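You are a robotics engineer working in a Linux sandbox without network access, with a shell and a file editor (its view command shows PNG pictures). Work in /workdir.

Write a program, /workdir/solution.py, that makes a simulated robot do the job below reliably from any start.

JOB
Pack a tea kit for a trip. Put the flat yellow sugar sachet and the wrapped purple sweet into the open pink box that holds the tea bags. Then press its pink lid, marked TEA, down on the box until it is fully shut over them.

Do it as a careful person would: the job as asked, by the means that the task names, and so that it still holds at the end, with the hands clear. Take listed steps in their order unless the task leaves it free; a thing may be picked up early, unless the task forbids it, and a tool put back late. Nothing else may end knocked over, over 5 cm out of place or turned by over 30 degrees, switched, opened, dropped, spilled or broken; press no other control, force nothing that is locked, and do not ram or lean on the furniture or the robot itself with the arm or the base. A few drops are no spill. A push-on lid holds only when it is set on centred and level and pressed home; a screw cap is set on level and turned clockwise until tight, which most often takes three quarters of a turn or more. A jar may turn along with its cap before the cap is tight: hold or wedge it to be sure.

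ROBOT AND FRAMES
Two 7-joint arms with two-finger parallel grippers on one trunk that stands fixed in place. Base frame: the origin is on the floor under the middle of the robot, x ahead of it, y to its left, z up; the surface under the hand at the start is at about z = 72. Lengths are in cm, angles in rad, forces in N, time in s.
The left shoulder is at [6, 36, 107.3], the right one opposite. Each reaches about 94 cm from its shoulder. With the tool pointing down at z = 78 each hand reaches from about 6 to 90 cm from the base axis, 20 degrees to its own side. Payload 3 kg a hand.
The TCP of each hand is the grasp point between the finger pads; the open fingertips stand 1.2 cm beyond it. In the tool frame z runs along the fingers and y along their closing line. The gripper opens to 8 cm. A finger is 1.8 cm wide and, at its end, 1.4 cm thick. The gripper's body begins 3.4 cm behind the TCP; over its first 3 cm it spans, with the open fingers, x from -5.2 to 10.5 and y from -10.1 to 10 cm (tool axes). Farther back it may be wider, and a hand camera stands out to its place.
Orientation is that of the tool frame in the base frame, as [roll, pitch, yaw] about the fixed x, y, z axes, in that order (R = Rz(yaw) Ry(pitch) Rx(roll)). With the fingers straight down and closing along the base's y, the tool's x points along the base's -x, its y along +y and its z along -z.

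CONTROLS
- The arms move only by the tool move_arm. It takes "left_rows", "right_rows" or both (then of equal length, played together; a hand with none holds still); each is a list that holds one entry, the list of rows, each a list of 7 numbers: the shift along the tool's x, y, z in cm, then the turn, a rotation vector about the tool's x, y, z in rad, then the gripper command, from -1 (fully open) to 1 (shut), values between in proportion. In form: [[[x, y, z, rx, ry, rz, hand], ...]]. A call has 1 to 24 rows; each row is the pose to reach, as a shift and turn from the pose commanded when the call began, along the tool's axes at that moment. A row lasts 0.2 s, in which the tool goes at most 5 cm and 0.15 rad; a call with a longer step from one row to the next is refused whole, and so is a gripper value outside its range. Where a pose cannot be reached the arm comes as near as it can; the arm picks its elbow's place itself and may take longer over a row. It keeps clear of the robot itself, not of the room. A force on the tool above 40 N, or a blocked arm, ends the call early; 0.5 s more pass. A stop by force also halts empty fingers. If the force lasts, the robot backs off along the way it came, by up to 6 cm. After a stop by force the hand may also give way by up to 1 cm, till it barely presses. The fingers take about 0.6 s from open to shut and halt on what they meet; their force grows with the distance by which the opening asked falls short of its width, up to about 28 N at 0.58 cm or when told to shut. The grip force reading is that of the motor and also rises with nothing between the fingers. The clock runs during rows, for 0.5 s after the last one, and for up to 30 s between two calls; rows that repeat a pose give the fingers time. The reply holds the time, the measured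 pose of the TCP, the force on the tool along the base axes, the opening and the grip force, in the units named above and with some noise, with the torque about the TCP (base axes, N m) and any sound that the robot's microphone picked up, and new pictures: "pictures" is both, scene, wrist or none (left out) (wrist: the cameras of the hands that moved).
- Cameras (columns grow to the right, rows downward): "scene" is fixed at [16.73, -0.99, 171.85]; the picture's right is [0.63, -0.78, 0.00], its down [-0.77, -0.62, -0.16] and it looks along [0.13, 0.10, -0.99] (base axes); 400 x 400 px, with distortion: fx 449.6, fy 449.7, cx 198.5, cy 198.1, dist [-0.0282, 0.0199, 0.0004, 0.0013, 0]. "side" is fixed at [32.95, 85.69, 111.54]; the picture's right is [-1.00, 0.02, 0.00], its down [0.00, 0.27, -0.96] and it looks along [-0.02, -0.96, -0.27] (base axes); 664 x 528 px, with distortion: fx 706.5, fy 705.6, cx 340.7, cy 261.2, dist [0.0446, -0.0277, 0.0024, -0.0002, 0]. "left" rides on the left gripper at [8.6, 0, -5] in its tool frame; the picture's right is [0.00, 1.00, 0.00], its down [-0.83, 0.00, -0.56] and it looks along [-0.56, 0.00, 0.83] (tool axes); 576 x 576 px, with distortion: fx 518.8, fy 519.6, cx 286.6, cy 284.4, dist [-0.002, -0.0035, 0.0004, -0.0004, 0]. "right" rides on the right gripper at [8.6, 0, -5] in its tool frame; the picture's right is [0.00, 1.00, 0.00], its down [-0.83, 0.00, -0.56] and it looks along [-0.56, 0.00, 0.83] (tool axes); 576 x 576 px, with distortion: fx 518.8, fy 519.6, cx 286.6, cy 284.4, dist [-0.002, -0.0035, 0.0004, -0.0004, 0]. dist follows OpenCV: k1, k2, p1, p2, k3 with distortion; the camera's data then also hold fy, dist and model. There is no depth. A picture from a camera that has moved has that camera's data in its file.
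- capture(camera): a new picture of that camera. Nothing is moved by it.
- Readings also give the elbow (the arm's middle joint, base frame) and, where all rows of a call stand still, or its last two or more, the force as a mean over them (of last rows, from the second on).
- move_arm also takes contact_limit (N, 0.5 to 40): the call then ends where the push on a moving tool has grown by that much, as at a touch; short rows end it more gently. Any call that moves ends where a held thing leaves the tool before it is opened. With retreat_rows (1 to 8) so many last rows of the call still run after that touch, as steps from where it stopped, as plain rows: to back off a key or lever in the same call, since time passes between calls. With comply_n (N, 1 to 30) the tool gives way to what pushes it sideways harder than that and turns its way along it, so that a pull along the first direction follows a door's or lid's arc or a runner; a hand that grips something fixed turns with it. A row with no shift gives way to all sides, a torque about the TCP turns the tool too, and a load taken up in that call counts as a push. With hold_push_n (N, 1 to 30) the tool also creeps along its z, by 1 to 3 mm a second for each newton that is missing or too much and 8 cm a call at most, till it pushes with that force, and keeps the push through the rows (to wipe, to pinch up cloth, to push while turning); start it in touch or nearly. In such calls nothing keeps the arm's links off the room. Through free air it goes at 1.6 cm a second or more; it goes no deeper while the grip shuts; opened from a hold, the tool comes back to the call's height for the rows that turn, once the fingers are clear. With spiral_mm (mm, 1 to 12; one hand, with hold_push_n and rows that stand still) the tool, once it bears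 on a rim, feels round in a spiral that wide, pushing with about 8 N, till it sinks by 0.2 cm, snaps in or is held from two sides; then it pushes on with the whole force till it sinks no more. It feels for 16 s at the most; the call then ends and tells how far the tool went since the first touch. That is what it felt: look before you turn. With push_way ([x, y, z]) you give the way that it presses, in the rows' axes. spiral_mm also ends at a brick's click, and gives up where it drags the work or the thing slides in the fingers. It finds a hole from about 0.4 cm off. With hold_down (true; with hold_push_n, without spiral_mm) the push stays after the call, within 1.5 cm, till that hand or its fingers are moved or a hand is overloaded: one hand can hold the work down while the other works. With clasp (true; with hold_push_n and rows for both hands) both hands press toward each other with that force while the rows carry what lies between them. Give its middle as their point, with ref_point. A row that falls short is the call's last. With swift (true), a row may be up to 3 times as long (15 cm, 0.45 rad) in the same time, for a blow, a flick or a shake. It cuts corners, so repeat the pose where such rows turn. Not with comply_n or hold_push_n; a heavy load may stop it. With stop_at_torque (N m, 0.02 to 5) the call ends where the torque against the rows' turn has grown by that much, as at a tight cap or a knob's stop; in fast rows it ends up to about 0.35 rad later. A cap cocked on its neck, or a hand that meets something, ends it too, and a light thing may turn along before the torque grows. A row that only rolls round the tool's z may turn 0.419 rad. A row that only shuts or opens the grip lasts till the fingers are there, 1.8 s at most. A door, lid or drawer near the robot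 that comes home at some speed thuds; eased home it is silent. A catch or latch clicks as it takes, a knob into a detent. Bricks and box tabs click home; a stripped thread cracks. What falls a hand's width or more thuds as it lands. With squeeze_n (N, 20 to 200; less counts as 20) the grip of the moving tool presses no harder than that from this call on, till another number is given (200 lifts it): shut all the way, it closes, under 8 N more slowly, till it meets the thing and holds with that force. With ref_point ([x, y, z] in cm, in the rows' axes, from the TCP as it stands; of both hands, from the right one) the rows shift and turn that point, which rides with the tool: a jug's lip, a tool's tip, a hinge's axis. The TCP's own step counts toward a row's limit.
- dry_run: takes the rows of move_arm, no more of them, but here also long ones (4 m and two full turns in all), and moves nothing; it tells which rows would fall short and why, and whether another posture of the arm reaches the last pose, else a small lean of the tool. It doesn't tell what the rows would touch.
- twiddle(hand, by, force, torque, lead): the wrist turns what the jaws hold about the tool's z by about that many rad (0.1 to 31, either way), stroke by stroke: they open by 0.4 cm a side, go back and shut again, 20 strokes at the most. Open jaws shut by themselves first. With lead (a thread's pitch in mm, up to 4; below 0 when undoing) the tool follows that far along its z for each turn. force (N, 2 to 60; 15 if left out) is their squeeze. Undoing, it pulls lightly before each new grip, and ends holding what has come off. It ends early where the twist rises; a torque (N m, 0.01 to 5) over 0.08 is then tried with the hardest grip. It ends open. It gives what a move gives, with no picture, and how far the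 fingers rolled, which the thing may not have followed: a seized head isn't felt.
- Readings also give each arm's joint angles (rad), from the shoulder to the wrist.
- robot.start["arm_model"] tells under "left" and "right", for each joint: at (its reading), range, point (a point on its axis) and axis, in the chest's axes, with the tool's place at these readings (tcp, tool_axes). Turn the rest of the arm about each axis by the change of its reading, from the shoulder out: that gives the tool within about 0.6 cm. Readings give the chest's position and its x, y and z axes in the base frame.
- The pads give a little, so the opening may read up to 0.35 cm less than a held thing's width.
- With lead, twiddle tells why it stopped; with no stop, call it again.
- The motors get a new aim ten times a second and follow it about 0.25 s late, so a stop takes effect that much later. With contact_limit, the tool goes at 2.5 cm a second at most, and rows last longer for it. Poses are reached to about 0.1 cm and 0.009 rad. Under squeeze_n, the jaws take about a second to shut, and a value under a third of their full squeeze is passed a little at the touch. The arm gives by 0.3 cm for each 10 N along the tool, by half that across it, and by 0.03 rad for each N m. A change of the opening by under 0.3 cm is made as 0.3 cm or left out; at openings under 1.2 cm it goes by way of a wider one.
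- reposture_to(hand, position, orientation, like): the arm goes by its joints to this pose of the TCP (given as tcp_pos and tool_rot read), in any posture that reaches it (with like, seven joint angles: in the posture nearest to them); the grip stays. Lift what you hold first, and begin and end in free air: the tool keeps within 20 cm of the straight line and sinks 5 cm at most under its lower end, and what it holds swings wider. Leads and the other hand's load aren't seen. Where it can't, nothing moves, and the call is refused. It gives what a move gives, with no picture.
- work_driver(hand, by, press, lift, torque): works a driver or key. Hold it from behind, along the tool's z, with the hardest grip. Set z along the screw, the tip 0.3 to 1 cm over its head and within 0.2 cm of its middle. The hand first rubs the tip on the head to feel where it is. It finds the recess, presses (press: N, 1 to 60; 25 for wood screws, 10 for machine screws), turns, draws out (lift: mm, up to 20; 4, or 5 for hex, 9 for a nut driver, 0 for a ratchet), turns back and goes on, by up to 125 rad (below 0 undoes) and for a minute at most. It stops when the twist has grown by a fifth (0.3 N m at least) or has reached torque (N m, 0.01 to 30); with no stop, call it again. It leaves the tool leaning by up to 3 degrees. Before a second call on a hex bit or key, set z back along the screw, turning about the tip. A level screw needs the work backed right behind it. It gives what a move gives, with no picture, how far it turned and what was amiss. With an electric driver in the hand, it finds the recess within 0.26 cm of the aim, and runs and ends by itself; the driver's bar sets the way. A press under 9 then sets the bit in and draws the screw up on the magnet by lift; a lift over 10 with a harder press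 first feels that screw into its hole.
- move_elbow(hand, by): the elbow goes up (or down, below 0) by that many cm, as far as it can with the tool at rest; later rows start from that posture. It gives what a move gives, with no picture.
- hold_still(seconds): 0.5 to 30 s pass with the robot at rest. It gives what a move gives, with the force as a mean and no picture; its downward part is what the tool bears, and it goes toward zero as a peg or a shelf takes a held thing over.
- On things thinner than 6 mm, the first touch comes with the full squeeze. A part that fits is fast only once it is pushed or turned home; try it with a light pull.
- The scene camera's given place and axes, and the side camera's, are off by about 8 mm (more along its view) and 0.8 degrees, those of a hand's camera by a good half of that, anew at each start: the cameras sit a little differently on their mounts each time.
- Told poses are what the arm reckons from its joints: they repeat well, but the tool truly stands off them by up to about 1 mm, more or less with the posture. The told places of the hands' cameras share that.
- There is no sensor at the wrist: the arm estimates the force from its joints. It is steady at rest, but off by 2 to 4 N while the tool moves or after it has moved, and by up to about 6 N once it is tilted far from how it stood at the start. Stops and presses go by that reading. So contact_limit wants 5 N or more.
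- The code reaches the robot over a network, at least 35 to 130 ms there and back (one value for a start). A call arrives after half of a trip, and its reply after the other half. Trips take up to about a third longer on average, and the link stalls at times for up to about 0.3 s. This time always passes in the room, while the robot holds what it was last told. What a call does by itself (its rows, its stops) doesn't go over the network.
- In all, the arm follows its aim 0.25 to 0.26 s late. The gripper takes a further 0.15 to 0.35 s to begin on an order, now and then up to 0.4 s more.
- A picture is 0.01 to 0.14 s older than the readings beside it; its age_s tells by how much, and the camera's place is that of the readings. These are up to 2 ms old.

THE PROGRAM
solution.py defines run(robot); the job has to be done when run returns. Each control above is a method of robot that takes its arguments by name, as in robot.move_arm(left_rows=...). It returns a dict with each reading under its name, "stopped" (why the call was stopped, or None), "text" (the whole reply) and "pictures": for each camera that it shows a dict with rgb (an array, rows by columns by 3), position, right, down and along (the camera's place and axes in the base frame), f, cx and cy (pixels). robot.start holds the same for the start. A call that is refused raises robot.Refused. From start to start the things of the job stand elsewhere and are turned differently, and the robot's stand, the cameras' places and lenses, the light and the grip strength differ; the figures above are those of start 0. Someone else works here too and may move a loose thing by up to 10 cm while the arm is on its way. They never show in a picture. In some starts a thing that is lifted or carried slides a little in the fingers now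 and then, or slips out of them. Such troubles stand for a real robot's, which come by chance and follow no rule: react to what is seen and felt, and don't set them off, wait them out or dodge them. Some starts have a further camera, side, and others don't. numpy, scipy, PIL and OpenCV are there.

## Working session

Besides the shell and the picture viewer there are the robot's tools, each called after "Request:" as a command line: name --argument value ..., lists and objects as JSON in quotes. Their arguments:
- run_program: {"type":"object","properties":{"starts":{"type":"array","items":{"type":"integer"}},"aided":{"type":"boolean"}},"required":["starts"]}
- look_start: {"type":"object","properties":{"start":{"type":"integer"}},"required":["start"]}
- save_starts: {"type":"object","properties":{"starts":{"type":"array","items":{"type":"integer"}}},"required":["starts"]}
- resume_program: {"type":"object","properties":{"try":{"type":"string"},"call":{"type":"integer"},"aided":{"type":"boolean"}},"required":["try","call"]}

Start 0 reads:
time: 0.0
left_tcp_pos: [53.23, 26.38, 100.55]
left_tool_rot: [3.142, 0.0, 3.142]
left_ft_force: [0.0, 0.0, 0.0]
left_wrist_torque: [0.0, 0.0, 0.0]
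left_grip_width: 7.99
left_gripper_force: 0.0
left_joint angles: [0.11, -0.113, 0.091, 2.382, 0.014, 0.871, 0.19]
left_elbow: [10.5, 34.79, 139.62]
right_tcp_pos: [51.29, -16.57, 103.93]
right_tool_rot: [3.142, 0.0, 3.141]
right_ft_force: [0.0, 0.0, 0.0]
right_wrist_torque: [0.0, 0.0, 0.0]
right_grip_width: 7.99
right_gripper_force: 0.1
right_joint angles: [0.312, -0.126, 0.091, 2.302, 0.014, 0.967, 0.394]
right_elbow: [9.71, -34.0, 139.7]
chest position: [-0.0, -0.01, 107.31]
chest axes: [[1.0, -0.0002, 0.0], [0.0002, 1.0, 0.0], [0.0, 0.0, 1.0]]
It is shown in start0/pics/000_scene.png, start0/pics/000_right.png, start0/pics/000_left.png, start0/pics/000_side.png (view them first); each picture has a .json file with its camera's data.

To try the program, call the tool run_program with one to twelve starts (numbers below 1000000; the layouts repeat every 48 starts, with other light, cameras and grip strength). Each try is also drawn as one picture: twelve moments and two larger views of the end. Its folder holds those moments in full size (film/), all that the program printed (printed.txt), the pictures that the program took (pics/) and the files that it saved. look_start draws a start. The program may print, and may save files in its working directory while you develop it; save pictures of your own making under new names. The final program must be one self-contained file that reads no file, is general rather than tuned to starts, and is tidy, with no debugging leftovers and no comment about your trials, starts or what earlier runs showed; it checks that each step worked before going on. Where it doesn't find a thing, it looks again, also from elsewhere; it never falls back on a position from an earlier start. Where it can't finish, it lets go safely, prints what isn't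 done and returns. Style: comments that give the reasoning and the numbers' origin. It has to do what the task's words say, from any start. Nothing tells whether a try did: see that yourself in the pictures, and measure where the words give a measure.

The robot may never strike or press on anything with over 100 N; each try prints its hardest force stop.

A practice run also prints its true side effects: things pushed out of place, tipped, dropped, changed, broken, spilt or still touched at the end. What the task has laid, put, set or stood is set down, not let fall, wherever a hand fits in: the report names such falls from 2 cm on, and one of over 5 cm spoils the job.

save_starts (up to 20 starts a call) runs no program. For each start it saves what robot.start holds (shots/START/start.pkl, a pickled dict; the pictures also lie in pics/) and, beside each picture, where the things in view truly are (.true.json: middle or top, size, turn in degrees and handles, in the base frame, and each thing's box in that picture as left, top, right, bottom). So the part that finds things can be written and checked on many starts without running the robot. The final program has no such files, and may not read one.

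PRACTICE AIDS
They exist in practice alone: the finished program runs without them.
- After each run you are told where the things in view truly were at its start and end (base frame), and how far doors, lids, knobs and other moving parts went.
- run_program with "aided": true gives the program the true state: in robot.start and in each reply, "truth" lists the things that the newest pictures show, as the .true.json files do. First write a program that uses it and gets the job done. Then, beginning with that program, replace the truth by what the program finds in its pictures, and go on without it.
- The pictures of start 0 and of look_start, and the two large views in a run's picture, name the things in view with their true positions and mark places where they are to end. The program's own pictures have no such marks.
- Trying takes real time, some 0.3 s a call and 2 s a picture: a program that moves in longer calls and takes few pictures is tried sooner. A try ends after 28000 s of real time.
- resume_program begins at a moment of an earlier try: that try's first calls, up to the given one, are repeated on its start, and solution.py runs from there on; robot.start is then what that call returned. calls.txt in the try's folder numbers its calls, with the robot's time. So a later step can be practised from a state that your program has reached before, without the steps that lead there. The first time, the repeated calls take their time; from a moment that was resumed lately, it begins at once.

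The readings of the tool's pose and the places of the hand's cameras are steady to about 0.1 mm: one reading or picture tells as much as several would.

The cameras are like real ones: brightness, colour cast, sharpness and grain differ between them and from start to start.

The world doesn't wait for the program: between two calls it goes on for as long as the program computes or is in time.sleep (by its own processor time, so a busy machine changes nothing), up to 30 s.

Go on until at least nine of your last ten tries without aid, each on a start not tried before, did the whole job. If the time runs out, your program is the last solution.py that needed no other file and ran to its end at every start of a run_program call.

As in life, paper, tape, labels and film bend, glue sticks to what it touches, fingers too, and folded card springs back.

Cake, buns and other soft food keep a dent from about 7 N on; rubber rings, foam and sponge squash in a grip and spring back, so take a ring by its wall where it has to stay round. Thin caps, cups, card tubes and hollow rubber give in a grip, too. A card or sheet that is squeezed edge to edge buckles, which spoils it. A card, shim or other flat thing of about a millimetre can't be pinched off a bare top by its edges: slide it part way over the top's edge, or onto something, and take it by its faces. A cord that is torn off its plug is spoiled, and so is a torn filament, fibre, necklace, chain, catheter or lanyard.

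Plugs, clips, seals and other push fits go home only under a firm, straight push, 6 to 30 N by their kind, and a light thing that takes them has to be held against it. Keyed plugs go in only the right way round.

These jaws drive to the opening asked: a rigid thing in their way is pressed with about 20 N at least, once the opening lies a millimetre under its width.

```bash
cd /workdir; ls -laR . | head -50; cat start0/pics/*.json; nproc; python3 -c "import cv2, numpy, scipy, sys; print(cv2.__version__, numpy.__version__, scipy.__version__, sys.version)"
```

```text
.:
total 16
drwxr-xr-x  4 agent agent 4096 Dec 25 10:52 .
drwxr-xr-x 22 root  root  4096 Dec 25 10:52 ..
drwxr-xr-x  2 agent agent 4096 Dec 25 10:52 pics
drwxr-xr-x  3 agent agent 4096 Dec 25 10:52 start0

./pics:
total 8
drwxr-xr-x 2 agent agent 4096 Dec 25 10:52 .
drwxr-xr-x 4 agent agent 4096 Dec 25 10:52 ..

./start0:
total 12
drwxr-xr-x 3 agent agent 4096 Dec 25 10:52 .
drwxr-xr-x 4 agent agent 4096 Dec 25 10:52 ..
drwxr-xr-x 2 agent agent 4096 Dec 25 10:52 pics

./start0/pics:
total 1488
drwxr-xr-x 2 agent agent   4096 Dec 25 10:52 .
drwxr-xr-x 3 agent agent   4096 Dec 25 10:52 ..
-rw-r--r-- 1 agent agent    272 Jan  1  1970 000_left.json
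-rw-r--r-- 1 agent agent 447140 Jan  1  1970 000_left.png
-rw-r--r-- 1 agent agent    273 Jan  1  1970 000_right.json
-rw-r--r-- 1 agent agent 361594 Jan  1  1970 000_right.png
-rw-r--r-- 1 agent agent    273 Jan  1  1970 000_scene.json
-rw-r--r-- 1 agent agent 243183 Jan  1  1970 000_scene.png
-rw-r--r-- 1 agent agent    271 Jan  1  1970 000_side.json
-rw-r--r-- 1 agent agent 435372 Jan  1  1970 000_side.png
{"position": [44.74, 26.35, 105.54], "right": [-0.0005, 1.0, 0.0004], "down": [0.8267, 0.0002, 0.5627], "along": [0.5627, 0.0006, -0.8267], "f": 518.8, "cx": 286.6, "cy": 284.4, "fy": 519.6, "dist": [-0.002, -0.0035, 0.0004, -0.0004, 0], "model": "radial", "age_s": 0.081}{"position": [42.74, -16.57, 109.05], "right": [-0.0008, 1.0, 0.0011], "down": [0.8272, -0.0001, 0.5619], "along": [0.5619, 0.0013, -0.8272], "f": 518.8, "cx": 286.6, "cy": 284.4, "fy": 519.6, "dist": [-0.002, -0.0035, 0.0004, -0.0004, 0], "model": "radial", "age_s": 0.08}{"position": [16.73, -0.99, 171.85], "right": [0.6283, -0.778, 0.0], "down": [-0.7674, -0.6197, -0.1647], "along": [0.1281, 0.1035, -0.9863], "f": 449.6, "cx": 198.5, "cy": 198.1, "fy": 449.7, "dist": [-0.0282, 0.0199, 0.0004, 0.0013, 0], "model": "radial", "age_s": 0.086}{"position": [32.95, 85.69, 111.54], "right": [-0.9999, 0.0158, 0.0], "down": [0.0043, 0.27, -0.9629], "along": [-0.0152, -0.9627, -0.27], "f": 706.5, "cx": 340.7, "cy": 261.2, "fy": 705.6, "dist": [0.0446, -0.0277, 0.0024, -0.0002, 0], "model": "radial", "age_s": 0.086}2
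4.12.0 2.3.5 1.16.1 3.13.15 (main, Aug  5 2026, 12:25:43) [GCC 15.3.0]
```

View /workdir/start0/pics/000_scene.png

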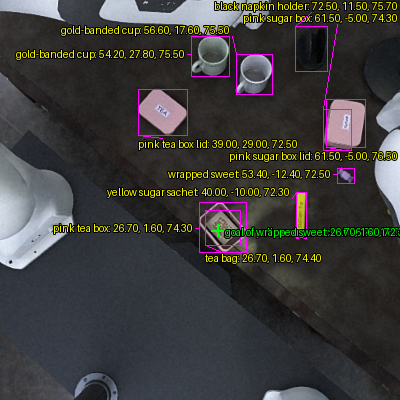

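View /workdir/start0/pics/000_right.png

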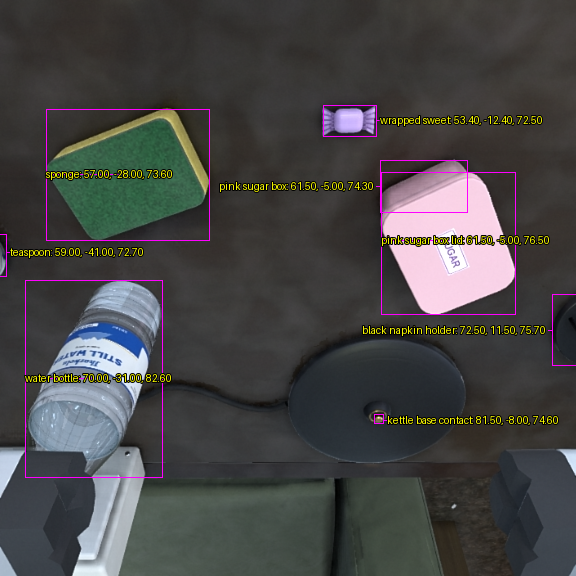

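View /workdir/start0/pics/000_left.png

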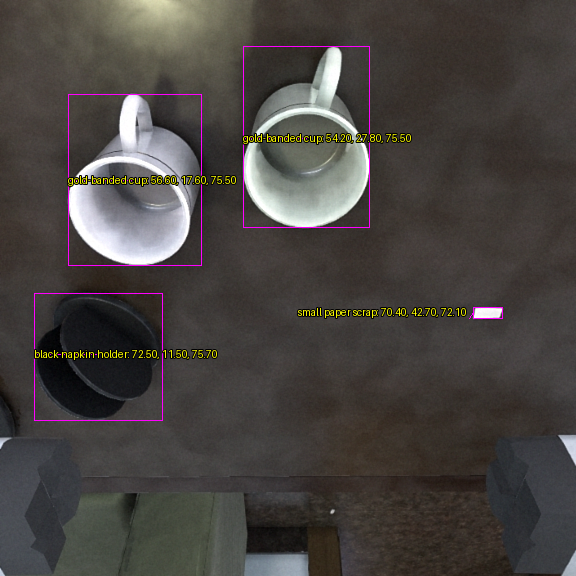

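View /workdir/start0/pics/000_side.png

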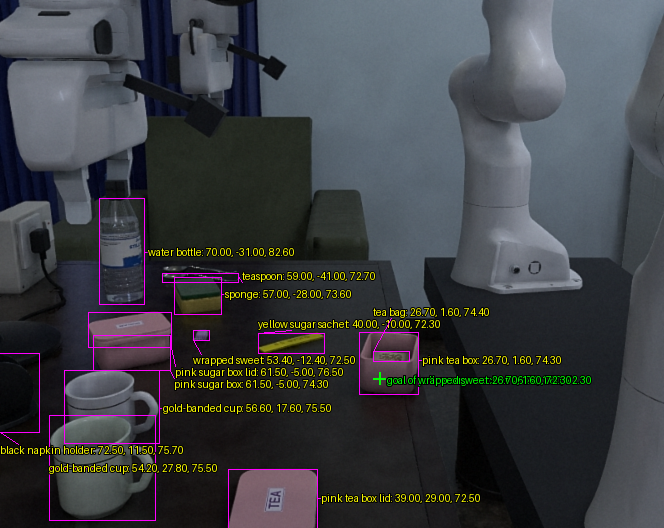

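Request:
save_starts --starts '[0,1,2,3,4,5,6,7,8,9,10,11,12,13,14,15,16,17,18,19]'

```text
shots/0: start.pkl, pics/000_scene.true.json, pics/000_right.true.json, pics/000_left.true.json, pics/000_side.true.json
shots/1: start.pkl, pics/000_scene.true.json, pics/000_right.true.json, pics/000_left.true.json, pics/000_side.true.json
shots/2: start.pkl, pics/000_scene.true.json, pics/000_right.true.json, pics/000_left.true.json, pics/000_side.true.json
shots/3: start.pkl, pics/000_scene.true.json, pics/000_right.true.json, pics/000_left.true.json, pics/000_side.true.json
shots/4: start.pkl, pics/000_scene.true.json, pics/000_right.true.json, pics/000_left.true.json, pics/000_side.true.json
shots/5: start.pkl, pics/000_scene.true.json, pics/000_right.true.json, pics/000_left.true.json, pics/000_side.true.json
shots/6: start.pkl, pics/000_scene.true.json, pics/000_right.true.json, pics/000_left.true.json, pics/000_side.true.json
shots/7: start.pkl, pics/000_scene.true.json, pics/000_right.true.json, pics/000_left.true.json, pics/000_side.true.json
shots/8: start.pkl, pics/000_scene.true.json, pics/000_right.true.json, pics/000_left.true.json, pics/000_side.true.json
shots/9: start.pkl, pics/000_scene.true.json, pics/000_right.true.json, pics/000_left.true.json, pics/000_side.true.json
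shots/10: start.pkl, pics/000_scene.true.json, pics/000_right.true.json, pics/000_left.true.json, pics/000_side.true.json
shots/11: start.pkl, pics/000_scene.true.json, pics/000_right.true.json, pics/000_left.true.json, pics/000_side.true.json
shots/12: start.pkl, pics/000_scene.true.json, pics/000_right.true.json, pics/000_left.true.json, pics/000_side.true.json
shots/13: start.pkl, pics/000_scene.true.json, pics/000_right.true.json, pics/000_left.true.json, pics/000_side.true.json
shots/14: start.pkl, pics/000_scene.true.json, pics/000_right.true.json, pics/000_left.true.json, pics/000_side.true.json
shots/15: start.pkl, pics/000_scene.true.json, pics/000_right.true.json, pics/000_left.true.json, pics/000_side.true.json
shots/16: start.pkl, pics/000_scene.true.json, pics/000_right.true.json, pics/000_left.true.json, pics/000_side.true.json
shots/17: start.pkl, pics/000_scene.true.json, pics/000_right.true.json, pics/000_left.true.json, pics/000_side.true.json
shots/18: start.pkl, pics/000_scene.true.json, pics/000_right.true.json, pics/000_left.true.json, pics/000_side.true.json
shots/19: start.pkl, pics/000_scene.true.json, pics/000_right.true.json, pics/000_left.true.json, pics/000_side.true.json
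```

```bash
cd /workdir; ls -R shots/0; cat shots/0/pics/000_scene.true.json; echo; python3 -c "
import pickle
d=pickle.load(open('shots/0/start.pkl','rb'))
for k,v in d.items():
    if k=='pictures':
        for c,p in v.items(): print(c,{kk:(vv if kk!='rgb' else vv.shape) for kk,vv in p.items()})
    else: print(k,':',v)
"
```

```text
shots/0:
pics
start.pkl

shots/0/pics:
000_left.json
000_left.png
000_left.true.json
000_right.json
000_right.png
000_right.true.json
000_scene.json
000_scene.png
000_scene.true.json
000_side.json
000_side.png
000_side.true.json
{"time_s": 0.0, "things": [{"name": "yellow sugar sachet", "centre": [40.0, -10.0, 72.3], "corners": [[44.0, -8.2, 72.3], [43.1, -6.8, 72.3], [35.9, -11.8, 72.3], [36.9, -13.2, 72.3]], "top_z": 72.7, "box": [296, 192, 306, 238]}, {"name": "pink tea box", "top": [26.7, 1.6, 72.3], "size": [8.2, 5.6], "yaw": -101.0}, {"name": "wrapped sweet", "centre": [53.4, -12.4, 72.5], "size": [3.6, 2.0, 1.1], "yaw": -89.0, "tilt": 0, "foot_top_z": [72.0, 73.1], "box": [337, 168, 354, 183]}, {"name": "pink tea box", "centre": [26.7, 1.6, 74.3], "size": [9.2, 6.6, 4.6], "yaw": -101.0, "tilt": 0, "foot_top_z": [72.0, 76.6], "box": [199, 202, 246, 252]}, {"name": "gold-banded cup", "centre": [54.2, 27.8, 75.5], "size": [9.5, 6.6, 7.0], "yaw": 165.0, "tilt": 0, "foot_top_z": [72.0, 79.0], "handles": [[50.3, 28.9, 76.3]], "box": [191, 36, 229, 76]}, {"name": "gold-banded cup", "centre": [56.6, 17.6, 75.5], "size": [9.5, 6.6, 7.0], "yaw": 175.0, "tilt": 0, "foot_top_z": [72.0, 79.0], "handles": [[52.6, 18.0, 76.3]], "box": [236, 54, 272, 94]}, {"name": "pink tea box lid", "centre": [39.0, 29.0, 72.5], "size": [10.0, 7.4, 1.1], "yaw": -90.0, "tilt": 0, "foot_top_z": [72.0, 73.1], "box": [138, 89, 187, 135]}, {"name": "pink sugar box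 lid", "centre": [61.5, -5.0, 76.5], "size": [10.0, 7.4, 1.1], "yaw": 28.0, "tilt": 0, "foot_top_z": [75.9, 77.0], "box": [326, 99, 365, 147]}, {"name": "sponge", "centre": [57.0, -28.0, 73.6], "corners": [[61.3, -31.2, 72.3], [58.3, -22.8, 72.3], [52.6, -24.8, 73.7], [55.7, -33.2, 74.9]], "top_z": 75.2}, {"name": "water bottle", "centre": [70.0, -31.0, 82.6], "size": [6.4, 6.4, 21.3], "yaw": -90.0, "tilt": 0, "foot_top_z": [72.0, 93.3]}, {"name": "pink sugar box", "centre": [61.5, -5.0, 74.3], "size": [9.2, 6.6, 4.6], "yaw": 28.0, "tilt": 0, "foot_top_z": [72.0, 76.6], "box": [323, 109, 351, 150]}, {"name": "black napkin holder", "centre": [72.5, 11.5, 75.7], "size": [9.6, 7.7, 7.4], "yaw": -140.0, "tilt": 0, "foot_top_z": [72.0, 79.4], "box": [295, 26, 327, 71]}, {"name": "small paper scrap", "centre": [70.4, 42.7, 72.1], "corners": [[70.9, 41.6, 72.1], [70.9, 43.8, 72.0], [69.9, 43.8, 72.1], [69.9, 41.6, 72.1]], "top_z": 72.2, "own_corners": [[69.9, 43.8, 72.1], [69.9, 41.6, 72.1], [70.9, 41.6, 72.1], [70.9, 43.8, 72.0]], "lies_open": 1.0}, {"name": "teaspoon", "centre": [59.0, -41.0, 72.7], "size": [14.0, 2.9, 1.4], "yaw": -1.0, "tilt": 0, "foot_top_z": [72.0, 73.4], "handles": [[57.1, -41.0, 72.7]]}, {"name": "tea bag", "centre": [26.7, 1.6, 74.4], "corners": [[29.2, 3.7, 74.4], [24.9, 4.3, 74.4], [24.2, -0.5, 74.4], [28.5, -1.1, 74.4]], "top_z": 74.8, "box": [205, 210, 240, 245]}, {"name": "kettle base contact", "centre": [81.5, -8.0, 74.6], "moves": "slides", "axis": [0.0, 0.0, -1.0], "now": -0.0, "shut_open": [0.0, 0.4]}]}
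stopped : None
text : time: 0.0
left_tcp_pos: [53.23, 26.38, 100.55]
left_tool_rot: [3.142, 0.0, 3.142]
left_ft_force: [0.0, 0.0, 0.0]
left_wrist_torque: [0.0, 0.0, 0.0]
left_grip_width: 7.99
left_gripper_force: 0.0
left_joint angles: [0.11, -0.113, 0.091, 2.382, 0.014, 0.871, 0.19]
left_elbow: [10.5, 34.79, 139.62]
right_tcp_pos: [51.29, -16.57, 103.93]
right_tool_rot: [3.142, 0.0, 3.141]
right_ft_force: [0.0, 0.0, 0.0]
right_wrist_torque: [0.0, 0.0, 0.0]
right_grip_width: 7.99
right_gripper_force: 0.1
right_joint angles: [0.312, -0.126, 0.091, 2.302, 0.014, 0.967, 0.394]
right_elbow: [9.71, -34.0, 139.7]
chest position: [-0.0, -0.01, 107.31]
chest axes: [[1.0, -0.0002, 0.0], [0.0002, 1.0, 0.0], [0.0, 0.0, 1.0]]
time : 0.0
left_tcp_pos : [53.23, 26.38, 100.55]
left_tool_rot : [3.142, 0.0, 3.142]
left_ft_force : [0.0, 0.0, 0.0]
left_wrist_torque : [0.0, 0.0, 0.0]
left_grip_width : 7.99
left_gripper_force : 0.0
left_joint angles : [0.11, -0.113, 0.091, 2.382, 0.014, 0.871, 0.19]
left_elbow : [10.5, 34.79, 139.62]
right_tcp_pos : [51.29, -16.57, 103.93]
right_tool_rot : [3.142, 0.0, 3.141]
right_ft_force : [0.0, 0.0, 0.0]
right_wrist_torque : [0.0, 0.0, 0.0]
right_grip_width : 7.99
right_gripper_force : 0.1
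right_joint angles : [0.312, -0.126, 0.091, 2.302, 0.014, 0.967, 0.394]
right_elbow : [9.71, -34.0, 139.7]
chest position : [-0.0, -0.01, 107.31]
chest axes : [[1.0, -0.0002, 0.0], [0.0002, 1.0, 0.0], [0.0, 0.0, 1.0]]
scene {'position': array([ 16.73,  -0.99, 171.85]), 'right': array([ 0.6283, -0.778 ,  0.    ]), 'down': array([-0.7674, -0.6197, -0.1647]), 'along': array([ 0.1281,  0.1035, -0.9863]), 'f': 449.6, 'cx': 198.5, 'cy': 198.1, 'fy': 449.7, 'dist': array([-0.0282,  0.0199,  0.0004,  0.0013,  0.    ]), 'model': 'radial', 'age_s': 0.086, 'rgb': (400, 400, 3)}
right {'position': array([ 42.74, -16.57, 109.05]), 'right': array([-8.0e-04,  1.0e+00,  1.1e-03]), 'down': array([ 8.272e-01, -1.000e-04,  5.619e-01]), 'along': array([ 0.5619,  0.0013, -0.8272]), 'f': 518.8, 'cx': 286.6, 'cy': 284.4, 'fy': 519.6, 'dist': array([-0.002 , -0.0035,  0.0004, -0.0004,  0.    ]), 'model': 'radial', 'age_s': 0.08, 'rgb': (576, 576, 3)}
left {'position': array([ 44.74,  26.35, 105.54]), 'right': array([-5.e-04,  1.e+00,  4.e-04]), 'down': array([8.267e-01, 2.000e-04, 5.627e-01]), 'along': array([ 5.627e-01,  6.000e-04, -8.267e-01]), 'f': 518.8, 'cx': 286.6, 'cy': 284.4, 'fy': 519.6, 'dist': array([-0.002 , -0.0035,  0.0004, -0.0004,  0.    ]), 'model': 'radial', 'age_s': 0.081, 'rgb': (576, 576, 3)}
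side {'position': array([ 32.95,  85.69, 111.54]), 'right': array([-0.9999,  0.0158,  0.    ]), 'down': array([ 0.0043,  0.27  , -0.9629]), 'along': array([-0.0152, -0.9627, -0.27  ]), 'f': 706.5, 'cx': 340.7, 'cy': 261.2, 'fy': 705.6, 'dist': array([ 0.0446, -0.0277,  0.0024, -0.0002,  0.    ]), 'model': 'radial', 'age_s': 0.086, 'rgb': (528, 664, 3)}
arm_model : {'left': {'at': [0.10961, -0.11275, 0.09006, 2.3822, 0.01361, 0.87074, 0.19059], 'range': [[-2.86234, 2.86234], [-1.72788, 1.72788], [-2.86234, 2.86234], [0.10472, 3.03687], [-2.86234, 2.86234], [-0.57596, 3.12414], [-3.64774, 2.07694]], 'point': [[6.0, 36.0, 0.0], [6.0, 36.0, 0.0], [2.47, 36.39, 31.4], [10.5, 34.76, 32.32], [44.55, 28.08, 13.93], [44.55, 28.08, 13.93], [53.2, 26.41, 3.23]], 'axis': [[0.0, 0.0, -1.0], [0.1093, 0.994, 0.0], [0.1118, -0.0123, -0.9937], [0.1978, 0.9802, 0.0101], [-0.7516, 0.145, 0.6435], [0.1892, 0.9819, -0.0003], [-0.0008, 0.0005, 1.0]], 'slides': [False, False, False, False, False, False, False], 'tcp': [53.21, 26.4, -6.77], 'tool_axes': [[-1.0, -0.0002, -0.0008], [-0.0002, 1.0, -0.0005], [0.0008, -0.0005, -1.0]]}, 'right': {'at': [0.31189, -0.12654, 0.09146, 2.30139, 0.01396, 0.96639, 0.39427], 'range': [[-2.86234, 2.86234], [-1.72788, 1.72788], [-2.86234, 2.86234], [0.10472, 3.03687], [-2.86234, 2.86234], [-0.57596, 3.12414], [-3.64774, 2.07694]], 'point': [[6.0, -36.0, 0.0], [6.0, -36.0, 0.0], [2.21, -37.22, 31.35], [9.73, -34.01, 32.38], [43.18, -19.95, 17.34], [43.18, -19.95, 17.34], [51.3, -16.57, 6.64]], 'axis': [[0.0, 0.0, 1.0], [-0.3069, 0.9518, 0.0], [-0.1201, -0.0387, 0.992], [-0.3918, 0.92, -0.0115], [0.7595, 0.3163, -0.5684], [-0.3845, 0.9231, 0.0], [-0.0002, 0.0, -1.0]], 'slides': [False, False, False, False, False, False, False], 'tcp': [51.3, -16.57, -3.36], 'tool_axes':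 [[-1.0, -0.0004, 0.0002], [-0.0004, 1.0, 0.0], [-0.0002, 0.0, -1.0]]}}
```

Request:
save_starts --starts '[20,21,22,23,24,25,26,27,28,29,30,31]'

```text
shots/20: start.pkl, pics/000_scene.true.json, pics/000_right.true.json, pics/000_left.true.json, pics/000_side.true.json
shots/21: start.pkl, pics/000_scene.true.json, pics/000_right.true.json, pics/000_left.true.json, pics/000_side.true.json
shots/22: start.pkl, pics/000_scene.true.json, pics/000_right.true.json, pics/000_left.true.json, pics/000_side.true.json
shots/23: start.pkl, pics/000_scene.true.json, pics/000_right.true.json, pics/000_left.true.json, pics/000_side.true.json
shots/24: start.pkl, pics/000_scene.true.json, pics/000_right.true.json, pics/000_left.true.json, pics/000_side.true.json
shots/25: start.pkl, pics/000_scene.true.json, pics/000_right.true.json, pics/000_left.true.json, pics/000_side.true.json
shots/26: start.pkl, pics/000_scene.true.json, pics/000_right.true.json, pics/000_left.true.json, pics/000_side.true.json
shots/27: start.pkl, pics/000_scene.true.json, pics/000_right.true.json, pics/000_left.true.json, pics/000_side.true.json
shots/28: start.pkl, pics/000_scene.true.json, pics/000_right.true.json, pics/000_left.true.json, pics/000_side.true.json
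shots/29: start.pkl, pics/000_scene.true.json, pics/000_right.true.json, pics/000_left.true.json, pics/000_side.true.json
shots/30: start.pkl, pics/000_scene.true.json, pics/000_right.true.json, pics/000_left.true.json, pics/000_side.true.json
shots/31: start.pkl, pics/000_scene.true.json, pics/000_right.true.json, pics/000_left.true.json, pics/000_side.true.json
```

```bash
cd /workdir; mkdir -p tools tmp; cat > tools/summ.py <<'E'
import json,glob,pickle,sys,os
import numpy as np
def truth(s):
    T={}
    for f in sorted(glob.glob(f'/workdir/shots/{s}/pics/*.true.json')):
        for t in json.load(open(f))['things']:
            if 'centre' in t:
                T[(t['name'],tuple(t['centre']))]=t
    return list(T.values())
if __name__=='__main__':
  for s in sorted(map(int,os.listdir('/workdir/shots'))):
    d=pickle.load(open(f'/workdir/shots/{s}/start.pkl','rb'))
    print('==',s,list(d['pictures']),d['left_tcp_pos'],d['right_tcp_pos'],d['chest position'], d['pictures']['scene']['position'], d['pictures']['scene']['along'], d['pictures']['scene']['rgb'].shape,d['pictures']['scene']['f'])
    o=[]
    for t in truth(s):
        n=t['name']
        if n in('yellow sugar sachet','wrapped sweet','pink tea box','pink tea box lid','tea bag','pink sugar box'):
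            if 'corners' in t:
                c=np.array(t['corners']);e=[np.linalg.norm(c[i]-c[(i+1)%4]) for i in range(2)]
                i=int(np.argmax(e)); v=c[i]-c[i+1]
                print('   ',n,t['centre'],np.round(e,1),round(np.degrees(np.arctan2(v[1],v[0]))),t['top_z'])
            else: print('   ',n,t['centre'],t['size'],t['yaw'],t['tilt'],t['foot_top_z'])
        else:o.append(f"{n}{t['centre'][:2]}")
    print('    others:',', '.join(o))
E
python3 tools/summ.py | head -130
```

```text
== 0 ['scene', 'right', 'left', 'side'] [53.23, 26.38, 100.55] [51.29, -16.57, 103.93] [-0.0, -0.01, 107.31] [ 16.73  -0.99 171.85] [ 0.1281  0.1035 -0.9863] (400, 400, 3) 449.6
    yellow sugar sachet [40.0, -10.0, 72.3] [1.7 8.8] 35 72.7
    wrapped sweet [53.4, -12.4, 72.5] [3.6, 2.0, 1.1] -89.0 0 [72.0, 73.1]
    pink tea box [26.7, 1.6, 74.3] [9.2, 6.6, 4.6] -101.0 0 [72.0, 76.6]
    pink tea box lid [39.0, 29.0, 72.5] [10.0, 7.4, 1.1] -90.0 0 [72.0, 73.1]
    pink sugar box [61.5, -5.0, 74.3] [9.2, 6.6, 4.6] 28.0 0 [72.0, 76.6]
    tea bag [26.7, 1.6, 74.4] [4.3 4.9] 82 74.8
    others: gold-banded cup[54.2, 27.8], gold-banded cup[56.6, 17.6], pink sugar box lid[61.5, -5.0], sponge[57.0, -28.0], water bottle[70.0, -31.0], black napkin holder[72.5, 11.5], small paper scrap[70.4, 42.7], teaspoon[59.0, -41.0], kettle base contact[81.5, -8.0]
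== 1 ['scene', 'right', 'left', 'side'] [48.05, 30.94, 98.81] [50.78, -8.12, 99.49] [-0.0, -0.0, 107.29] [  8.1   24.08 167.17] [ 0.1438 -0.3082 -0.9404] (400, 400, 3) 472.4
    yellow sugar sachet [35.0, -10.0, 72.3] [1.7 8.8] 35 72.7
    wrapped sweet [26.5, -18.7, 72.5] [3.6, 2.0, 1.1] 171.0 0 [72.0, 73.1]
    pink tea box [33.6, 14.6, 74.3] [9.2, 6.6, 4.6] -49.0 0 [72.0, 76.6]
    pink sugar box [56.5, -5.0, 74.3] [9.2, 6.6, 4.6] 28.0 0 [72.0, 76.6]
    pink tea box lid [34.0, 29.0, 72.5] [10.0, 7.4, 1.1] -90.0 0 [72.0, 73.1]
    tea bag [33.6, 14.6, 74.4] [4.8 4.2] -47 74.8
    tea bag [33.6, 14.6, 73.6] [5.2 4. ] -45 74.0
    tea bag [33.6, 14.6, 72.8] [4.8 4.3] -52 73.2
    others: pink sugar box lid[56.5, -5.0], gold-banded cup[49.2, 27.8], lid[65.0, -31.0], gold-banded cup[51.6, 17.6], sponge[52.0, -28.0], water bottle[65.0, -31.0], small paper scrap[65.4, 42.7]
== 2 ['scene', 'right', 'left', 'side'] [52.69, 32.37, 104.94] [61.31, -24.41, 99.9] [-0.0, -0.01, 107.31] [ 68.59   0.39 167.34] [-0.4501  0.0437 -0.8919] (400, 400, 3) 429.0
    yellow sugar sachet [40.0, -10.0, 72.3] [1.7 8.8] 35 72.7
    wrapped sweet [35.4, -21.9, 72.5] [3.6, 2.0, 1.1] -34.0 0 [72.0, 73.1]
    pink tea box [41.4, 9.0, 74.3] [9.2, 6.6, 4.6] -66.0 0 [72.0, 76.6]
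    pink sugar box [61.5, -5.0, 74.3] [9.2, 6.6, 4.6] 28.0 0 [72.0, 76.6]
    pink tea box lid [39.0, 29.0, 72.5] [10.0, 7.4, 1.1] -90.0 0 [72.0, 73.1]
    others: lid[70.0, -31.0], water bottle[70.0, -31.0], sponge[57.0, -28.0], pink sugar box lid[61.5, -5.0], gold-banded cup[54.2, 27.8], teaspoon[59.0, -41.0], gold-banded cup[56.6, 17.6], black kettle base cord[82.4, -29.6], teaspoon[60.0, -46.0], kettle base contact[81.5, -8.0]
== 3 ['scene', 'right', 'left', 'side'] [56.03, 39.96, 108.34] [40.74, -5.11, 107.2] [0.02, 0.02, 107.31] [  3.75   1.94 172.38] [ 0.3623  0.0873 -0.928 ] (400, 400, 3) 394.0
    yellow sugar sachet [45.0, -15.0, 72.3] [1.7 8.7] 35 72.7
    wrapped sweet [30.5, 1.4, 72.5] [3.6, 2.0, 1.1] -33.0 0 [72.0, 73.1]
    pink tea box [42.0, 12.4, 74.3] [9.2, 6.6, 4.6] 91.0 0 [72.0, 76.6]
    tea bag [42.0, 12.4, 74.4] [4.8 4.3] -86 74.8
    tea bag [42.0, 12.4, 73.6] [5.3 3.9] -93 74.0
    tea bag [42.0, 12.4, 72.8] [5.3 3.9] -87 73.2
    pink tea box lid [44.0, 24.0, 72.5] [10.0, 7.4, 1.1] -90.0 0 [72.0, 73.1]
    pink sugar box [66.5, -10.0, 74.3] [9.2, 6.6, 4.6] 28.0 0 [72.0, 76.6]
    others: gold-banded cup[59.2, 22.9], pink sugar box lid[66.5, -10.0], small paper scrap[75.4, 37.7], gold-banded cup[61.6, 12.6]
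== 4 ['scene', 'right', 'left', 'side'] [56.72, 24.22, 103.7] [58.55, -20.9, 99.51] [-0.0, 0.01, 107.28] [ 16.7   -7.75 167.08] [ 0.21    0.1621 -0.9642] (400, 400, 3) 475.5
    yellow sugar sachet [45.0, -15.0, 72.3] [1.7 8.8] 35 72.7
    wrapped sweet [34.0, 0.6, 72.5] [3.6, 2.0, 1.1] -119.0 0 [72.0, 73.1]
    pink tea box [49.5, 3.5, 74.3] [9.2, 6.6, 4.6] 8.0 0 [72.0, 76.6]
    pink sugar box [66.5, -10.0, 74.3] [9.2, 6.6, 4.6] 28.0 0 [72.0, 76.6]
    pink tea box lid [44.0, 24.0, 72.5] [10.0, 7.4, 1.1] -90.0 0 [72.0, 73.1]
    tea bag [49.5, 3.5, 74.4] [4.3 4.9] 9 74.8
    tea bag [49.5, 3.5, 73.6] [4.  5.2] 12 74.0
    tea bag [49.5, 3.5, 72.8] [4.3 4.8] 6 73.2
    others: pink sugar box lid[66.5, -10.0], sponge[62.0, -33.0], gold-banded cup[59.2, 22.8], water bottle[75.0, -36.0], gold-banded cup[61.6, 12.6], kettle base contact[86.5, -13.0], small paper scrap[75.4, 37.7]
== 5 ['scene', 'right', 'left', 'side'] [48.06, 30.0, 102.28] [60.4, -13.03, 102.39] [-0.02, 0.0, 107.29] [  4.92  18.1  164.21] [ 0.3907 -0.1895 -0.9008] (400, 400, 3) 417.1
    yellow sugar sachet [45.0, -15.0, 72.3] [1.7 8.7] 35 72.7
    wrapped sweet [31.0, 7.2, 72.5] [3.6, 2.0, 1.1] -134.0 0 [72.0, 73.1]
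    pink tea box [40.7, 4.2, 74.3] [9.2, 6.6, 4.6] -12.0 0 [72.0, 76.6]
    pink sugar box [66.5, -10.0, 74.3] [9.2, 6.6, 4.6] 28.0 0 [72.0, 76.6]
    pink tea box lid [44.0, 24.0, 72.5] [10.0, 7.4, 1.1] -90.0 0 [72.0, 73.1]
    tea bag [40.7, 4.2, 74.4] [5.2 3.9] -5 74.8
    tea bag [40.7, 4.2, 73.6] [4.8 4.3] -12 74.0
    others: pink sugar box lid[66.5, -10.0], gold-banded cup[59.2, 22.9], water bottle[75.0, -36.0], sponge[62.0, -33.0], gold-banded cup[61.6, 12.6], kettle base contact[86.5, -13.0], black napkin holder[77.5, 6.5], black kettle base[86.5, -13.0]
== 6 ['scene', 'right', 'left', 'side'] [46.35, 34.83, 103.27] [48.13, -6.22, 101.06] [0.01, 0.0, 107.3] [  4.67   7.94 167.81] [ 0.225  -0.0261 -0.974 ] (400, 400, 3) 432.1
    yellow sugar sachet [40.0, -10.0, 72.3] [1.7 8.8] 35 72.7
    wrapped sweet [25.8, -10.2, 72.5] [3.6, 2.0, 1.1] 31.0 0 [72.0, 73.1]
    pink tea box [27.6, 16.5, 74.3] [9.2, 6.6, 4.6] -110.0 0 [72.0, 76.6]
    pink sugar box [61.5, -5.0, 74.3] [9.2, 6.6, 4.6] 28.0 0 [72.0, 76.6]
    pink tea box lid [39.0, 29.0, 72.5] [10.0, 7.4, 1.1] -90.0 0 [72.0, 73.1]
    tea bag [27.6, 16.5, 74.4] [4.3 4.9] 72 74.8
    tea bag [27.6, 16.5, 73.6] [3.9 5.2] 66 74.0
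    tea bag [27.6, 16.5, 72.8] [4.3 4.8] 68 73.2
    others: pink sugar box lid[61.5, -5.0], gold-banded cup[54.2, 27.8], gold-banded cup[56.6, 17.6], sponge[57.0, -28.0], water bottle[70.0, -31.0], small paper scrap[70.4, 42.7], black napkin holder[72.5, 11.5]
== 7 ['scene', 'right', 'left', 'side'] [55.9, 38.8, 99.4] [66.75, -11.37, 102.52] [-0.01, 0.02, 107.31] [  7.33  -1.18 168.53] [ 0.3147  0.0699 -0.9466] (400, 400, 3) 383.7
    yellow sugar sachet [45.0, -15.0, 72.3] [1.7 8.7] 35 72.7
    wrapped sweet [30.2, -5.9, 72.5] [3.6, 2.0, 1.1] -163.0 0 [72.0, 73.1]
    pink tea box [41.8, 11.7, 74.3] [9.2, 6.6, 4.6] 5.0 0 [72.0, 76.6]
    pink sugar box [66.5, -10.0, 74.3] [9.2, 6.6, 4.6] 28.0 0 [72.0, 76.6]
    pink tea box lid [44.0, 24.0, 72.5] [10.0, 7.4, 1.1] -90.0 0 [72.0, 73.1]
    tea bag [41.8, 11.7, 74.4] [4.3 4.9] 6 74.8
    others: pink sugar box lid[66.5, -10.0], gold-banded cup[59.2, 22.9], small paper scrap[75.4, 37.7], water bottle[75.0, -36.0], kettle base contact[86.5, -13.0], black napkin holder[77.5, 6.5], black kettle base[86.5, -13.0], sponge[62.0, -33.0], gold-banded cup[61.6, 12.6]
== 8 ['scene', 'right', 'left', 'side'] [51.36, 38.95, 104.47] [55.56, -15.11, 104.18] [-0.01, -0.01, 107.29] [ 36.49  14.85 176.49] [-0.1315 -0.1509 -0.9798] (400, 400, 3) 428.1
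    yellow sugar sachet [40.0, -20.0, 72.3] [1.7 8.8] 35 72.7
    wrapped sweet [53.3, -18.6, 72.5] [3.6, 2.0, 1.1] 99.0 0 [72.0, 73.1]
    pink tea box [28.2, 19.8, 74.3] [9.2, 6.6, 4.6] 142.0 0 [72.0, 76.6]
    pink sugar box [61.5, -15.0, 74.3] [9.2, 6.6, 4.6] 28.0 0 [72.0, 76.6]
    pink tea box lid [39.0, 19.0, 72.5] [10.0, 7.4, 1.1] -90.0 0 [72.0, 73.1]
    others: pink sugar box lid[61.5, -15.0], lid[70.0, -41.0], gold-banded cup[54.2, 17.8], gold-banded cup[56.6, 7.6], water bottle[70.0, -41.0], small paper scrap[70.4, 32.7], sponge[57.0, -38.0], black napkin holder[72.5, 1.5], kettle base contact[81.5, -18.0], black kettle base[81.5, -18.0]
== 9 ['scene', 'right', 'left', 'side'] [45.44, 29.18, 105.41] [59.35, -12.92, 107.14] [-0.0, 0.02, 107.29] [ 12.32   1.26 166.08] [ 0.2223  0.0754 -0.9721] (400, 400, 3) 515.0
    yellow sugar sachet [45.0, -10.0, 72.3] [1.7 8.8] 35 72.7
    wrapped sweet [40.7, 20.5, 72.5] [3.6, 2.0, 1.1] -79.0 0 [72.0, 73.1]
    pink tea box [37.2, 3.6, 74.3] [9.2, 6.6, 4.6] 175.0 0 [72.0, 76.6]
    pink tea box lid [44.0, 29.0, 72.5] [10.0, 7.4, 1.1] -90.0 0 [72.0, 73.1]
    pink sugar box [66.5, -5.0, 74.3] [9.2, 6.6, 4.6] 28.0 0 [72.0, 76.6]
    tea bag [37.2, 3.6, 74.4] [4.8 4.3] -4 74.8
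    tea bag [37.2, 3.6, 73.6] [5.3 4. ] -10 74.0
    tea bag [37.2, 3.6, 72.8] [5.3 4. ] -3 73.2
    others: lid[75.0, -31.0], pink sugar box lid[66.5, -5.0], gold-banded cup[59.2, 27.8], water bottle[75.0, -31.0], gold-banded cup[61.6, 17.6], sponge[62.0, -28.0], kettle base contact[86.5, -8.0]
== 10 ['scene', 'right', 'left', 'side'] [40.31, 36.63, 98.85] [48.38, 3.13, 98.16] [-0.02, -0.0, 107.29] [ 3.040e+00 -9.000e-02  1.603e+02] [ 0.3235  0.0679 -0.9438] (400, 400, 3) 492.9
    yellow sugar sachet [40.0, -10.0, 72.3] [1.7 8.7] 35 72.7
    wrapped sweet [53.2, 9.8, 72.5] [3.6, 2.0, 1.1] 24.0 0 [72.0, 73.1]
    pink tea box [27.3, 21.0, 74.3] [9.2, 6.6, 4.6] -162.0 0 [72.0, 76.6]
    pink tea box lid [39.0, 29.0, 72.5] [10.0, 7.4, 1.1] -90.0 0 [72.0, 73.1]
    pink sugar box [61.5, -5.0, 74.3] [9.2, 6.6, 4.6] 28.0 0 [72.0, 76.6]
    tea bag [27.3, 21.0, 74.4] [3.9 5.3] 25 74.8
    tea bag [27.3, 21.0, 73.6] [4.3 4.9] 18 74.0
    tea bag [27.3, 21.0, 72.8] [4.2 4.9] 15 73.2
    others: pink sugar box lid[61.5, -5.0], gold-banded cup[56.6, 17.6], gold-banded cup[54.2, 27.9], black napkin holder[72.5, 11.5], sponge[57.0, -28.0], small paper scrap[70.4, 42.7], kettle base contact[81.5, -8.0]
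== 11 ['scene', 'right', 'left', 'side'] [52.92, 30.75, 104.71] [68.41, -12.43, 105.67] [-0.02, -0.02, 107.29] [ 35.64  -3.88 170.51] [-0.0105  0.1702 -0.9854] (400, 400, 3) 515.0
    yellow sugar sachet [45.0, -10.0, 72.3] [1.7 8.7] 35 72.7
    wrapped sweet [40.8, 17.7, 72.5] [3.6, 2.0, 1.1] -24.0 0 [72.0, 73.1]
    pink tea box [50.3, 2.3, 74.3] [9.2, 6.6, 4.6] -22.0 0 [72.0, 76.6]
    pink sugar box [66.5, -5.0, 74.3] [9.2, 6.6, 4.6] 28.0 0 [72.0, 76.6]
    pink tea box lid [44.0, 29.0, 72.5] [10.0, 7.4, 1.1] -90.0 0 [72.0, 73.1]
    tea bag [50.3, 2.3, 74.4] [5.2 3.8] -24 74.8
    tea bag [50.3, 2.3, 73.6] [4.9 4.3] -21 74.0
    tea bag [50.3, 2.3, 72.8] [4.9 4.3] -24 73.2
    others: pink sugar box lid[66.5, -5.0], gold-banded cup[59.2, 27.9], water bottle[75.0, -31.0], gold-banded cup[61.6, 17.6], kettle base contact[86.5, -8.0], sponge[62.0, -28.0], black kettle base[86.5, -8.0]
== 12 ['scene', 'right', 'left', 'side'] [64.44, 18.79, 107.81] [49.62, -25.57, 100.56] [0.01, -0.0, 107.3] [ 15.44   2.69 169.83] [ 0.2066 -0.0187 -0.9783] (400, 400, 3) 408.9
    yellow sugar sachet [40.0, -15.0, 72.3] [1.7 8.8] 35 72.7
    wrapped sweet [31.9, -24.8, 72.5] [3.6, 2.0, 1.1] -29.0 0 [72.0, 73.1]
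    pink tea box [47.8, -5.7, 74.3] [9.2, 6.6, 4.6] 155.0 0 [72.0, 76.6]
    tea bag [47.8, -5.7, 74.4] [5.3 4. ] -27 74.8
    pink sugar box [61.5, -10.0, 74.3] [9.2, 6.6, 4.6] 28.0 0 [72.0, 76.6]
    tea bag [47.8, -5.7, 73.6] [4.9 4.4] -26 74.0
    tea bag [47.8, -5.7, 72.8] [4.8 4.3] -27 73.2
    others: sponge[57.0, -33.0], water bottle[70.0, -36.0], pink sugar box lid[61.5, -10.0], gold-banded cup[56.6, 12.6], gold-banded cup[54.2, 22.8], teaspoon[59.0, -46.0], black napkin holder[72.5, 6.5], small paper scrap[70.4, 37.7]
== 13 ['scene', 'right', 'left', 'side'] [50.89, 14.05, 102.23] [56.04, -34.93, 102.1] [0.02, 0.01, 107.3] [ 65.02   9.38 168.56] [-0.2582 -0.1555 -0.9535] (400, 400, 3) 515.0
    yellow sugar sachet [55.0, -15.0, 72.3] [1.7 8.8] 35 72.7
    wrapped sweet [54.2, -27.3, 72.5] [3.6, 2.0, 1.1] 98.0 0 [72.0, 73.1]
    pink tea box [60.5, -3.4, 74.3] [9.2, 6.6, 4.6] -10.0 0 [72.0, 76.6]
    pink tea box lid [54.0, 24.0, 72.5] [10.0, 7.4, 1.1] -90.0 0 [72.0, 73.1]
    tea bag [60.5, -3.4, 74.4] [5.2 4. ] -12 74.8
    tea bag [60.5, -3.4, 73.6] [4.9 4.3] -9 74.0
    pink sugar box [76.5, -10.0, 74.3] [9.2, 6.6, 4.6] 28.0 0 [72.0, 76.6]
    others: sponge[72.0, -33.0], gold-banded cup[69.2, 22.8], gold-banded cup[71.6, 12.6], water bottle[85.0, -36.0], teaspoon[74.0, -46.0], teaspoon[75.0, -51.0], pink sugar box lid[76.5, -10.0]
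== 14 ['scene', 'right', 'left', 'side'] [46.72, 34.01, 107.88] [48.3, -4.36, 98.04] [-0.01, -0.01, 107.3] [ -4.52  11.11 165.53] [ 0.4055 -0.0178 -0.9139] (400, 400, 3) 440.9
    yellow sugar sachet [40.0, -10.0, 72.3] [1.7 8.8] 35 72.7
    wrapped sweet [34.5, 2.7, 72.5] [3.6, 2.0, 1.1] 61.0 0 [72.0, 73.1]Traceback (most recent call last):
  File "/workdir/tools/summ.py", line 24, in <module>
    print('    others:',', '.join(o))
    ~~~~~^^^^^^^^^^^^^^^^^^^^^^^^^^^^
BrokenPipeError: [Errno 32] Broken pipe
```

```bash
cd /workdir; cat > tools/summ2.py <<'E'
from summ import *
for s in sorted(map(int,os.listdir('/workdir/shots'))):
    d=pickle.load(open(f'/workdir/shots/{s}/start.pkl','rb'))
    T={t['name']:t for t in truth(s)}
    f=lambda n: (f"{T[n]['centre'][0]:5.1f},{T[n]['centre'][1]:5.1f} {T[n].get('yaw',0):5.0f}" if n in T else '        none     ')
    print(f"{s:2d}",'S' if 'side' in d['pictures'] else '-','sach',f('yellow sugar sachet'),'| sweet',f('wrapped sweet'),'| box',f('pink tea box'),'| lid',f('pink tea box lid'),'| sug',f('pink sugar box'))
E
python3 tools/summ2.py
cat > tools/mont.py <<'E'
import sys,cv2,numpy as np
def mont(ims,cols,size=None,labels=None):
    if size: ims=[cv2.resize(i,size,interpolation=cv2.INTER_AREA if size[0]<i.shape[1] else cv2.INTER_CUBIC) for i in ims]
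    ims=[i.copy() for i in ims]
    if labels:
        for i,l in zip(ims,labels): cv2.putText(i,str(l),(3,14),0,0.5,(0,255,255),1)
    while len(ims)%cols: ims.append(np.zeros_like(ims[0]))
    return np.vstack([np.hstack(ims[i:i+cols]) for i in range(0,len(ims),cols)])
if __name__=='__main__':
    out,cols,w=sys.argv[1],int(sys.argv[2]),int(sys.argv[3]); fs=sys.argv[4:]
    ims=[cv2.imread(f) for f in fs]
    cv2.imwrite(out,mont(ims,cols,(w,int(w*ims[0].shape[0]/ims[0].shape[1])),[f[-26:] for f in fs]))
E
python3 tools/mont.py tmp/m1.png 4 400 $(for i in $(seq 0 15); do echo shots/$i/pics/000_scene.png; done)
```

```text
 0 S sach  40.0,-10.0     0 | sweet  53.4,-12.4   -89 | box  26.7,  1.6  -101 | lid  39.0, 29.0   -90 | sug  61.5, -5.0    28
 1 S sach  35.0,-10.0     0 | sweet  26.5,-18.7   171 | box  33.6, 14.6   -49 | lid  34.0, 29.0   -90 | sug  56.5, -5.0    28
 2 S sach  40.0,-10.0     0 | sweet  35.4,-21.9   -34 | box  41.4,  9.0   -66 | lid  39.0, 29.0   -90 | sug  61.5, -5.0    28
 3 S sach  45.0,-15.0     0 | sweet  30.5,  1.4   -33 | box  42.0, 12.4    91 | lid  44.0, 24.0   -90 | sug  66.5,-10.0    28
 4 S sach  45.0,-15.0     0 | sweet  34.0,  0.6  -119 | box  49.5,  3.5     8 | lid  44.0, 24.0   -90 | sug  66.5,-10.0    28
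 5 S sach  45.0,-15.0     0 | sweet  31.0,  7.2  -134 | box  40.7,  4.2   -12 | lid  44.0, 24.0   -90 | sug  66.5,-10.0    28
 6 S sach  40.0,-10.0     0 | sweet  25.8,-10.2    31 | box  27.6, 16.5  -110 | lid  39.0, 29.0   -90 | sug  61.5, -5.0    28
 7 S sach  45.0,-15.0     0 | sweet  30.2, -5.9  -163 | box  41.8, 11.7     5 | lid  44.0, 24.0   -90 | sug  66.5,-10.0    28
 8 S sach  40.0,-20.0     0 | sweet  53.3,-18.6    99 | box  28.2, 19.8   142 | lid  39.0, 19.0   -90 | sug  61.5,-15.0    28
 9 S sach  45.0,-10.0     0 | sweet  40.7, 20.5   -79 | box  37.2,  3.6   175 | lid  44.0, 29.0   -90 | sug  66.5, -5.0    28
10 S sach  40.0,-10.0     0 | sweet  53.2,  9.8    24 | box  27.3, 21.0  -162 | lid  39.0, 29.0   -90 | sug  61.5, -5.0    28
11 S sach  45.0,-10.0     0 | sweet  40.8, 17.7   -24 | box  50.3,  2.3   -22 | lid  44.0, 29.0   -90 | sug  66.5, -5.0    28
12 S sach  40.0,-15.0     0 | sweet  31.9,-24.8   -29 | box  47.8, -5.7   155 | lid         none      | sug  61.5,-10.0    28
13 S sach  55.0,-15.0     0 | sweet  54.2,-27.3    98 | box  60.5, -3.4   -10 | lid  54.0, 24.0   -90 | sug  76.5,-10.0    28
14 S sach  40.0,-10.0     0 | sweet  34.5,  2.7    61 | box  27.9, 12.9  -109 | lid  39.0, 29.0   -90 | sug  61.5, -5.0    28
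15 S sach  55.0,-15.0     0 | sweet  47.1,-23.1   -52 | box  43.1, 24.6   -42 | lid  54.0, 24.0   -90 | sug  76.5,-10.0    28
16 S sach  55.0,-15.0     0 | sweet  56.3, 10.3  -152 | box  43.0, 12.5   -24 | lid  54.0, 24.0   -90 | sug         none     
17 S sach  40.0,-10.0     0 | sweet  29.8, 12.6   -76 | box  28.9, -0.9  -128 | lid  39.0, 29.0   -90 | sug  61.5, -5.0    28
18 S sach  40.0, -5.0     0 | sweet  50.9, 14.7   138 | box  32.9, 13.6  -169 | lid  39.0, 34.0   -90 | sug  61.5,  0.0    28
19 S sach  45.0,-15.0     0 | sweet  34.6, -1.0   -71 | box  34.9, 10.1   -37 | lid  44.0, 24.0   -90 | sug  66.5,-10.0    28
20 S sach  35.0, -5.0     0 | sweet  43.6, -5.9   -57 | box  23.8, 21.3   -69 | lid  34.0, 34.0   -90 | sug  56.5,  0.0    28
21 S sach  45.0,-10.0     0 | sweet  37.8,-22.5   -45 | box  33.5,  2.0    91 | lid  44.0, 29.0   -90 | sug  66.5, -5.0    28
22 S sach  40.0,-15.0     0 | sweet  30.0,  0.2   -64 | box  31.8,  9.2    30 | lid  39.0, 24.0   -90 | sug  61.5,-10.0    28
23 S sach  45.0,-15.0     0 | sweet  29.8,-20.2   147 | box  35.0,  5.4  -146 | lid  44.0, 24.0   -90 | sug  66.5,-10.0    28
24 S sach  40.0,-15.0     0 | sweet  50.6,-16.7    57 | box  30.7,  5.0   122 | lid  39.0, 24.0   -90 | sug  61.5,-10.0    28
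25 S sach  35.0,-10.0     0 | sweet  22.8, 19.0   -98 | box  36.0, 16.1   102 | lid  34.0, 29.0   -90 | sug  56.5, -5.0    28
26 S sach  45.0,-10.0     0 | sweet  49.1,-19.9    72 | box  50.5, 11.7   -70 | lid  44.0, 29.0   -90 | sug  66.5, -5.0    28
27 S sach  45.0, -5.0     0 | sweet  39.2,-13.4  -125 | box  34.9, 11.2   174 | lid  44.0, 34.0   -90 | sug  66.5,  0.0    28
28 S sach  45.0,-10.0     0 | sweet  46.7, 12.7   -38 | box  32.2, 21.4   -10 | lid  44.0, 29.0   -90 | sug  66.5, -5.0    28
29 S sach  45.0,-10.0     0 | sweet  44.8,-18.2   167 | box  51.0,  6.0   -68 | lid  44.0, 29.0   -90 | sug  66.5, -5.0    28
30 S sach  35.0,-15.0     0 | sweet  27.3,-12.3   -94 | box  38.5,  5.5   -70 | lid  34.0, 24.0   -90 | sug  56.5,-10.0    28
31 S sach  35.0,-15.0     0 | sweet  28.1,-22.5   137 | box  35.5, 10.2  -132 | lid  34.0, 24.0   -90 | sug  56.5,-10.0    28
```

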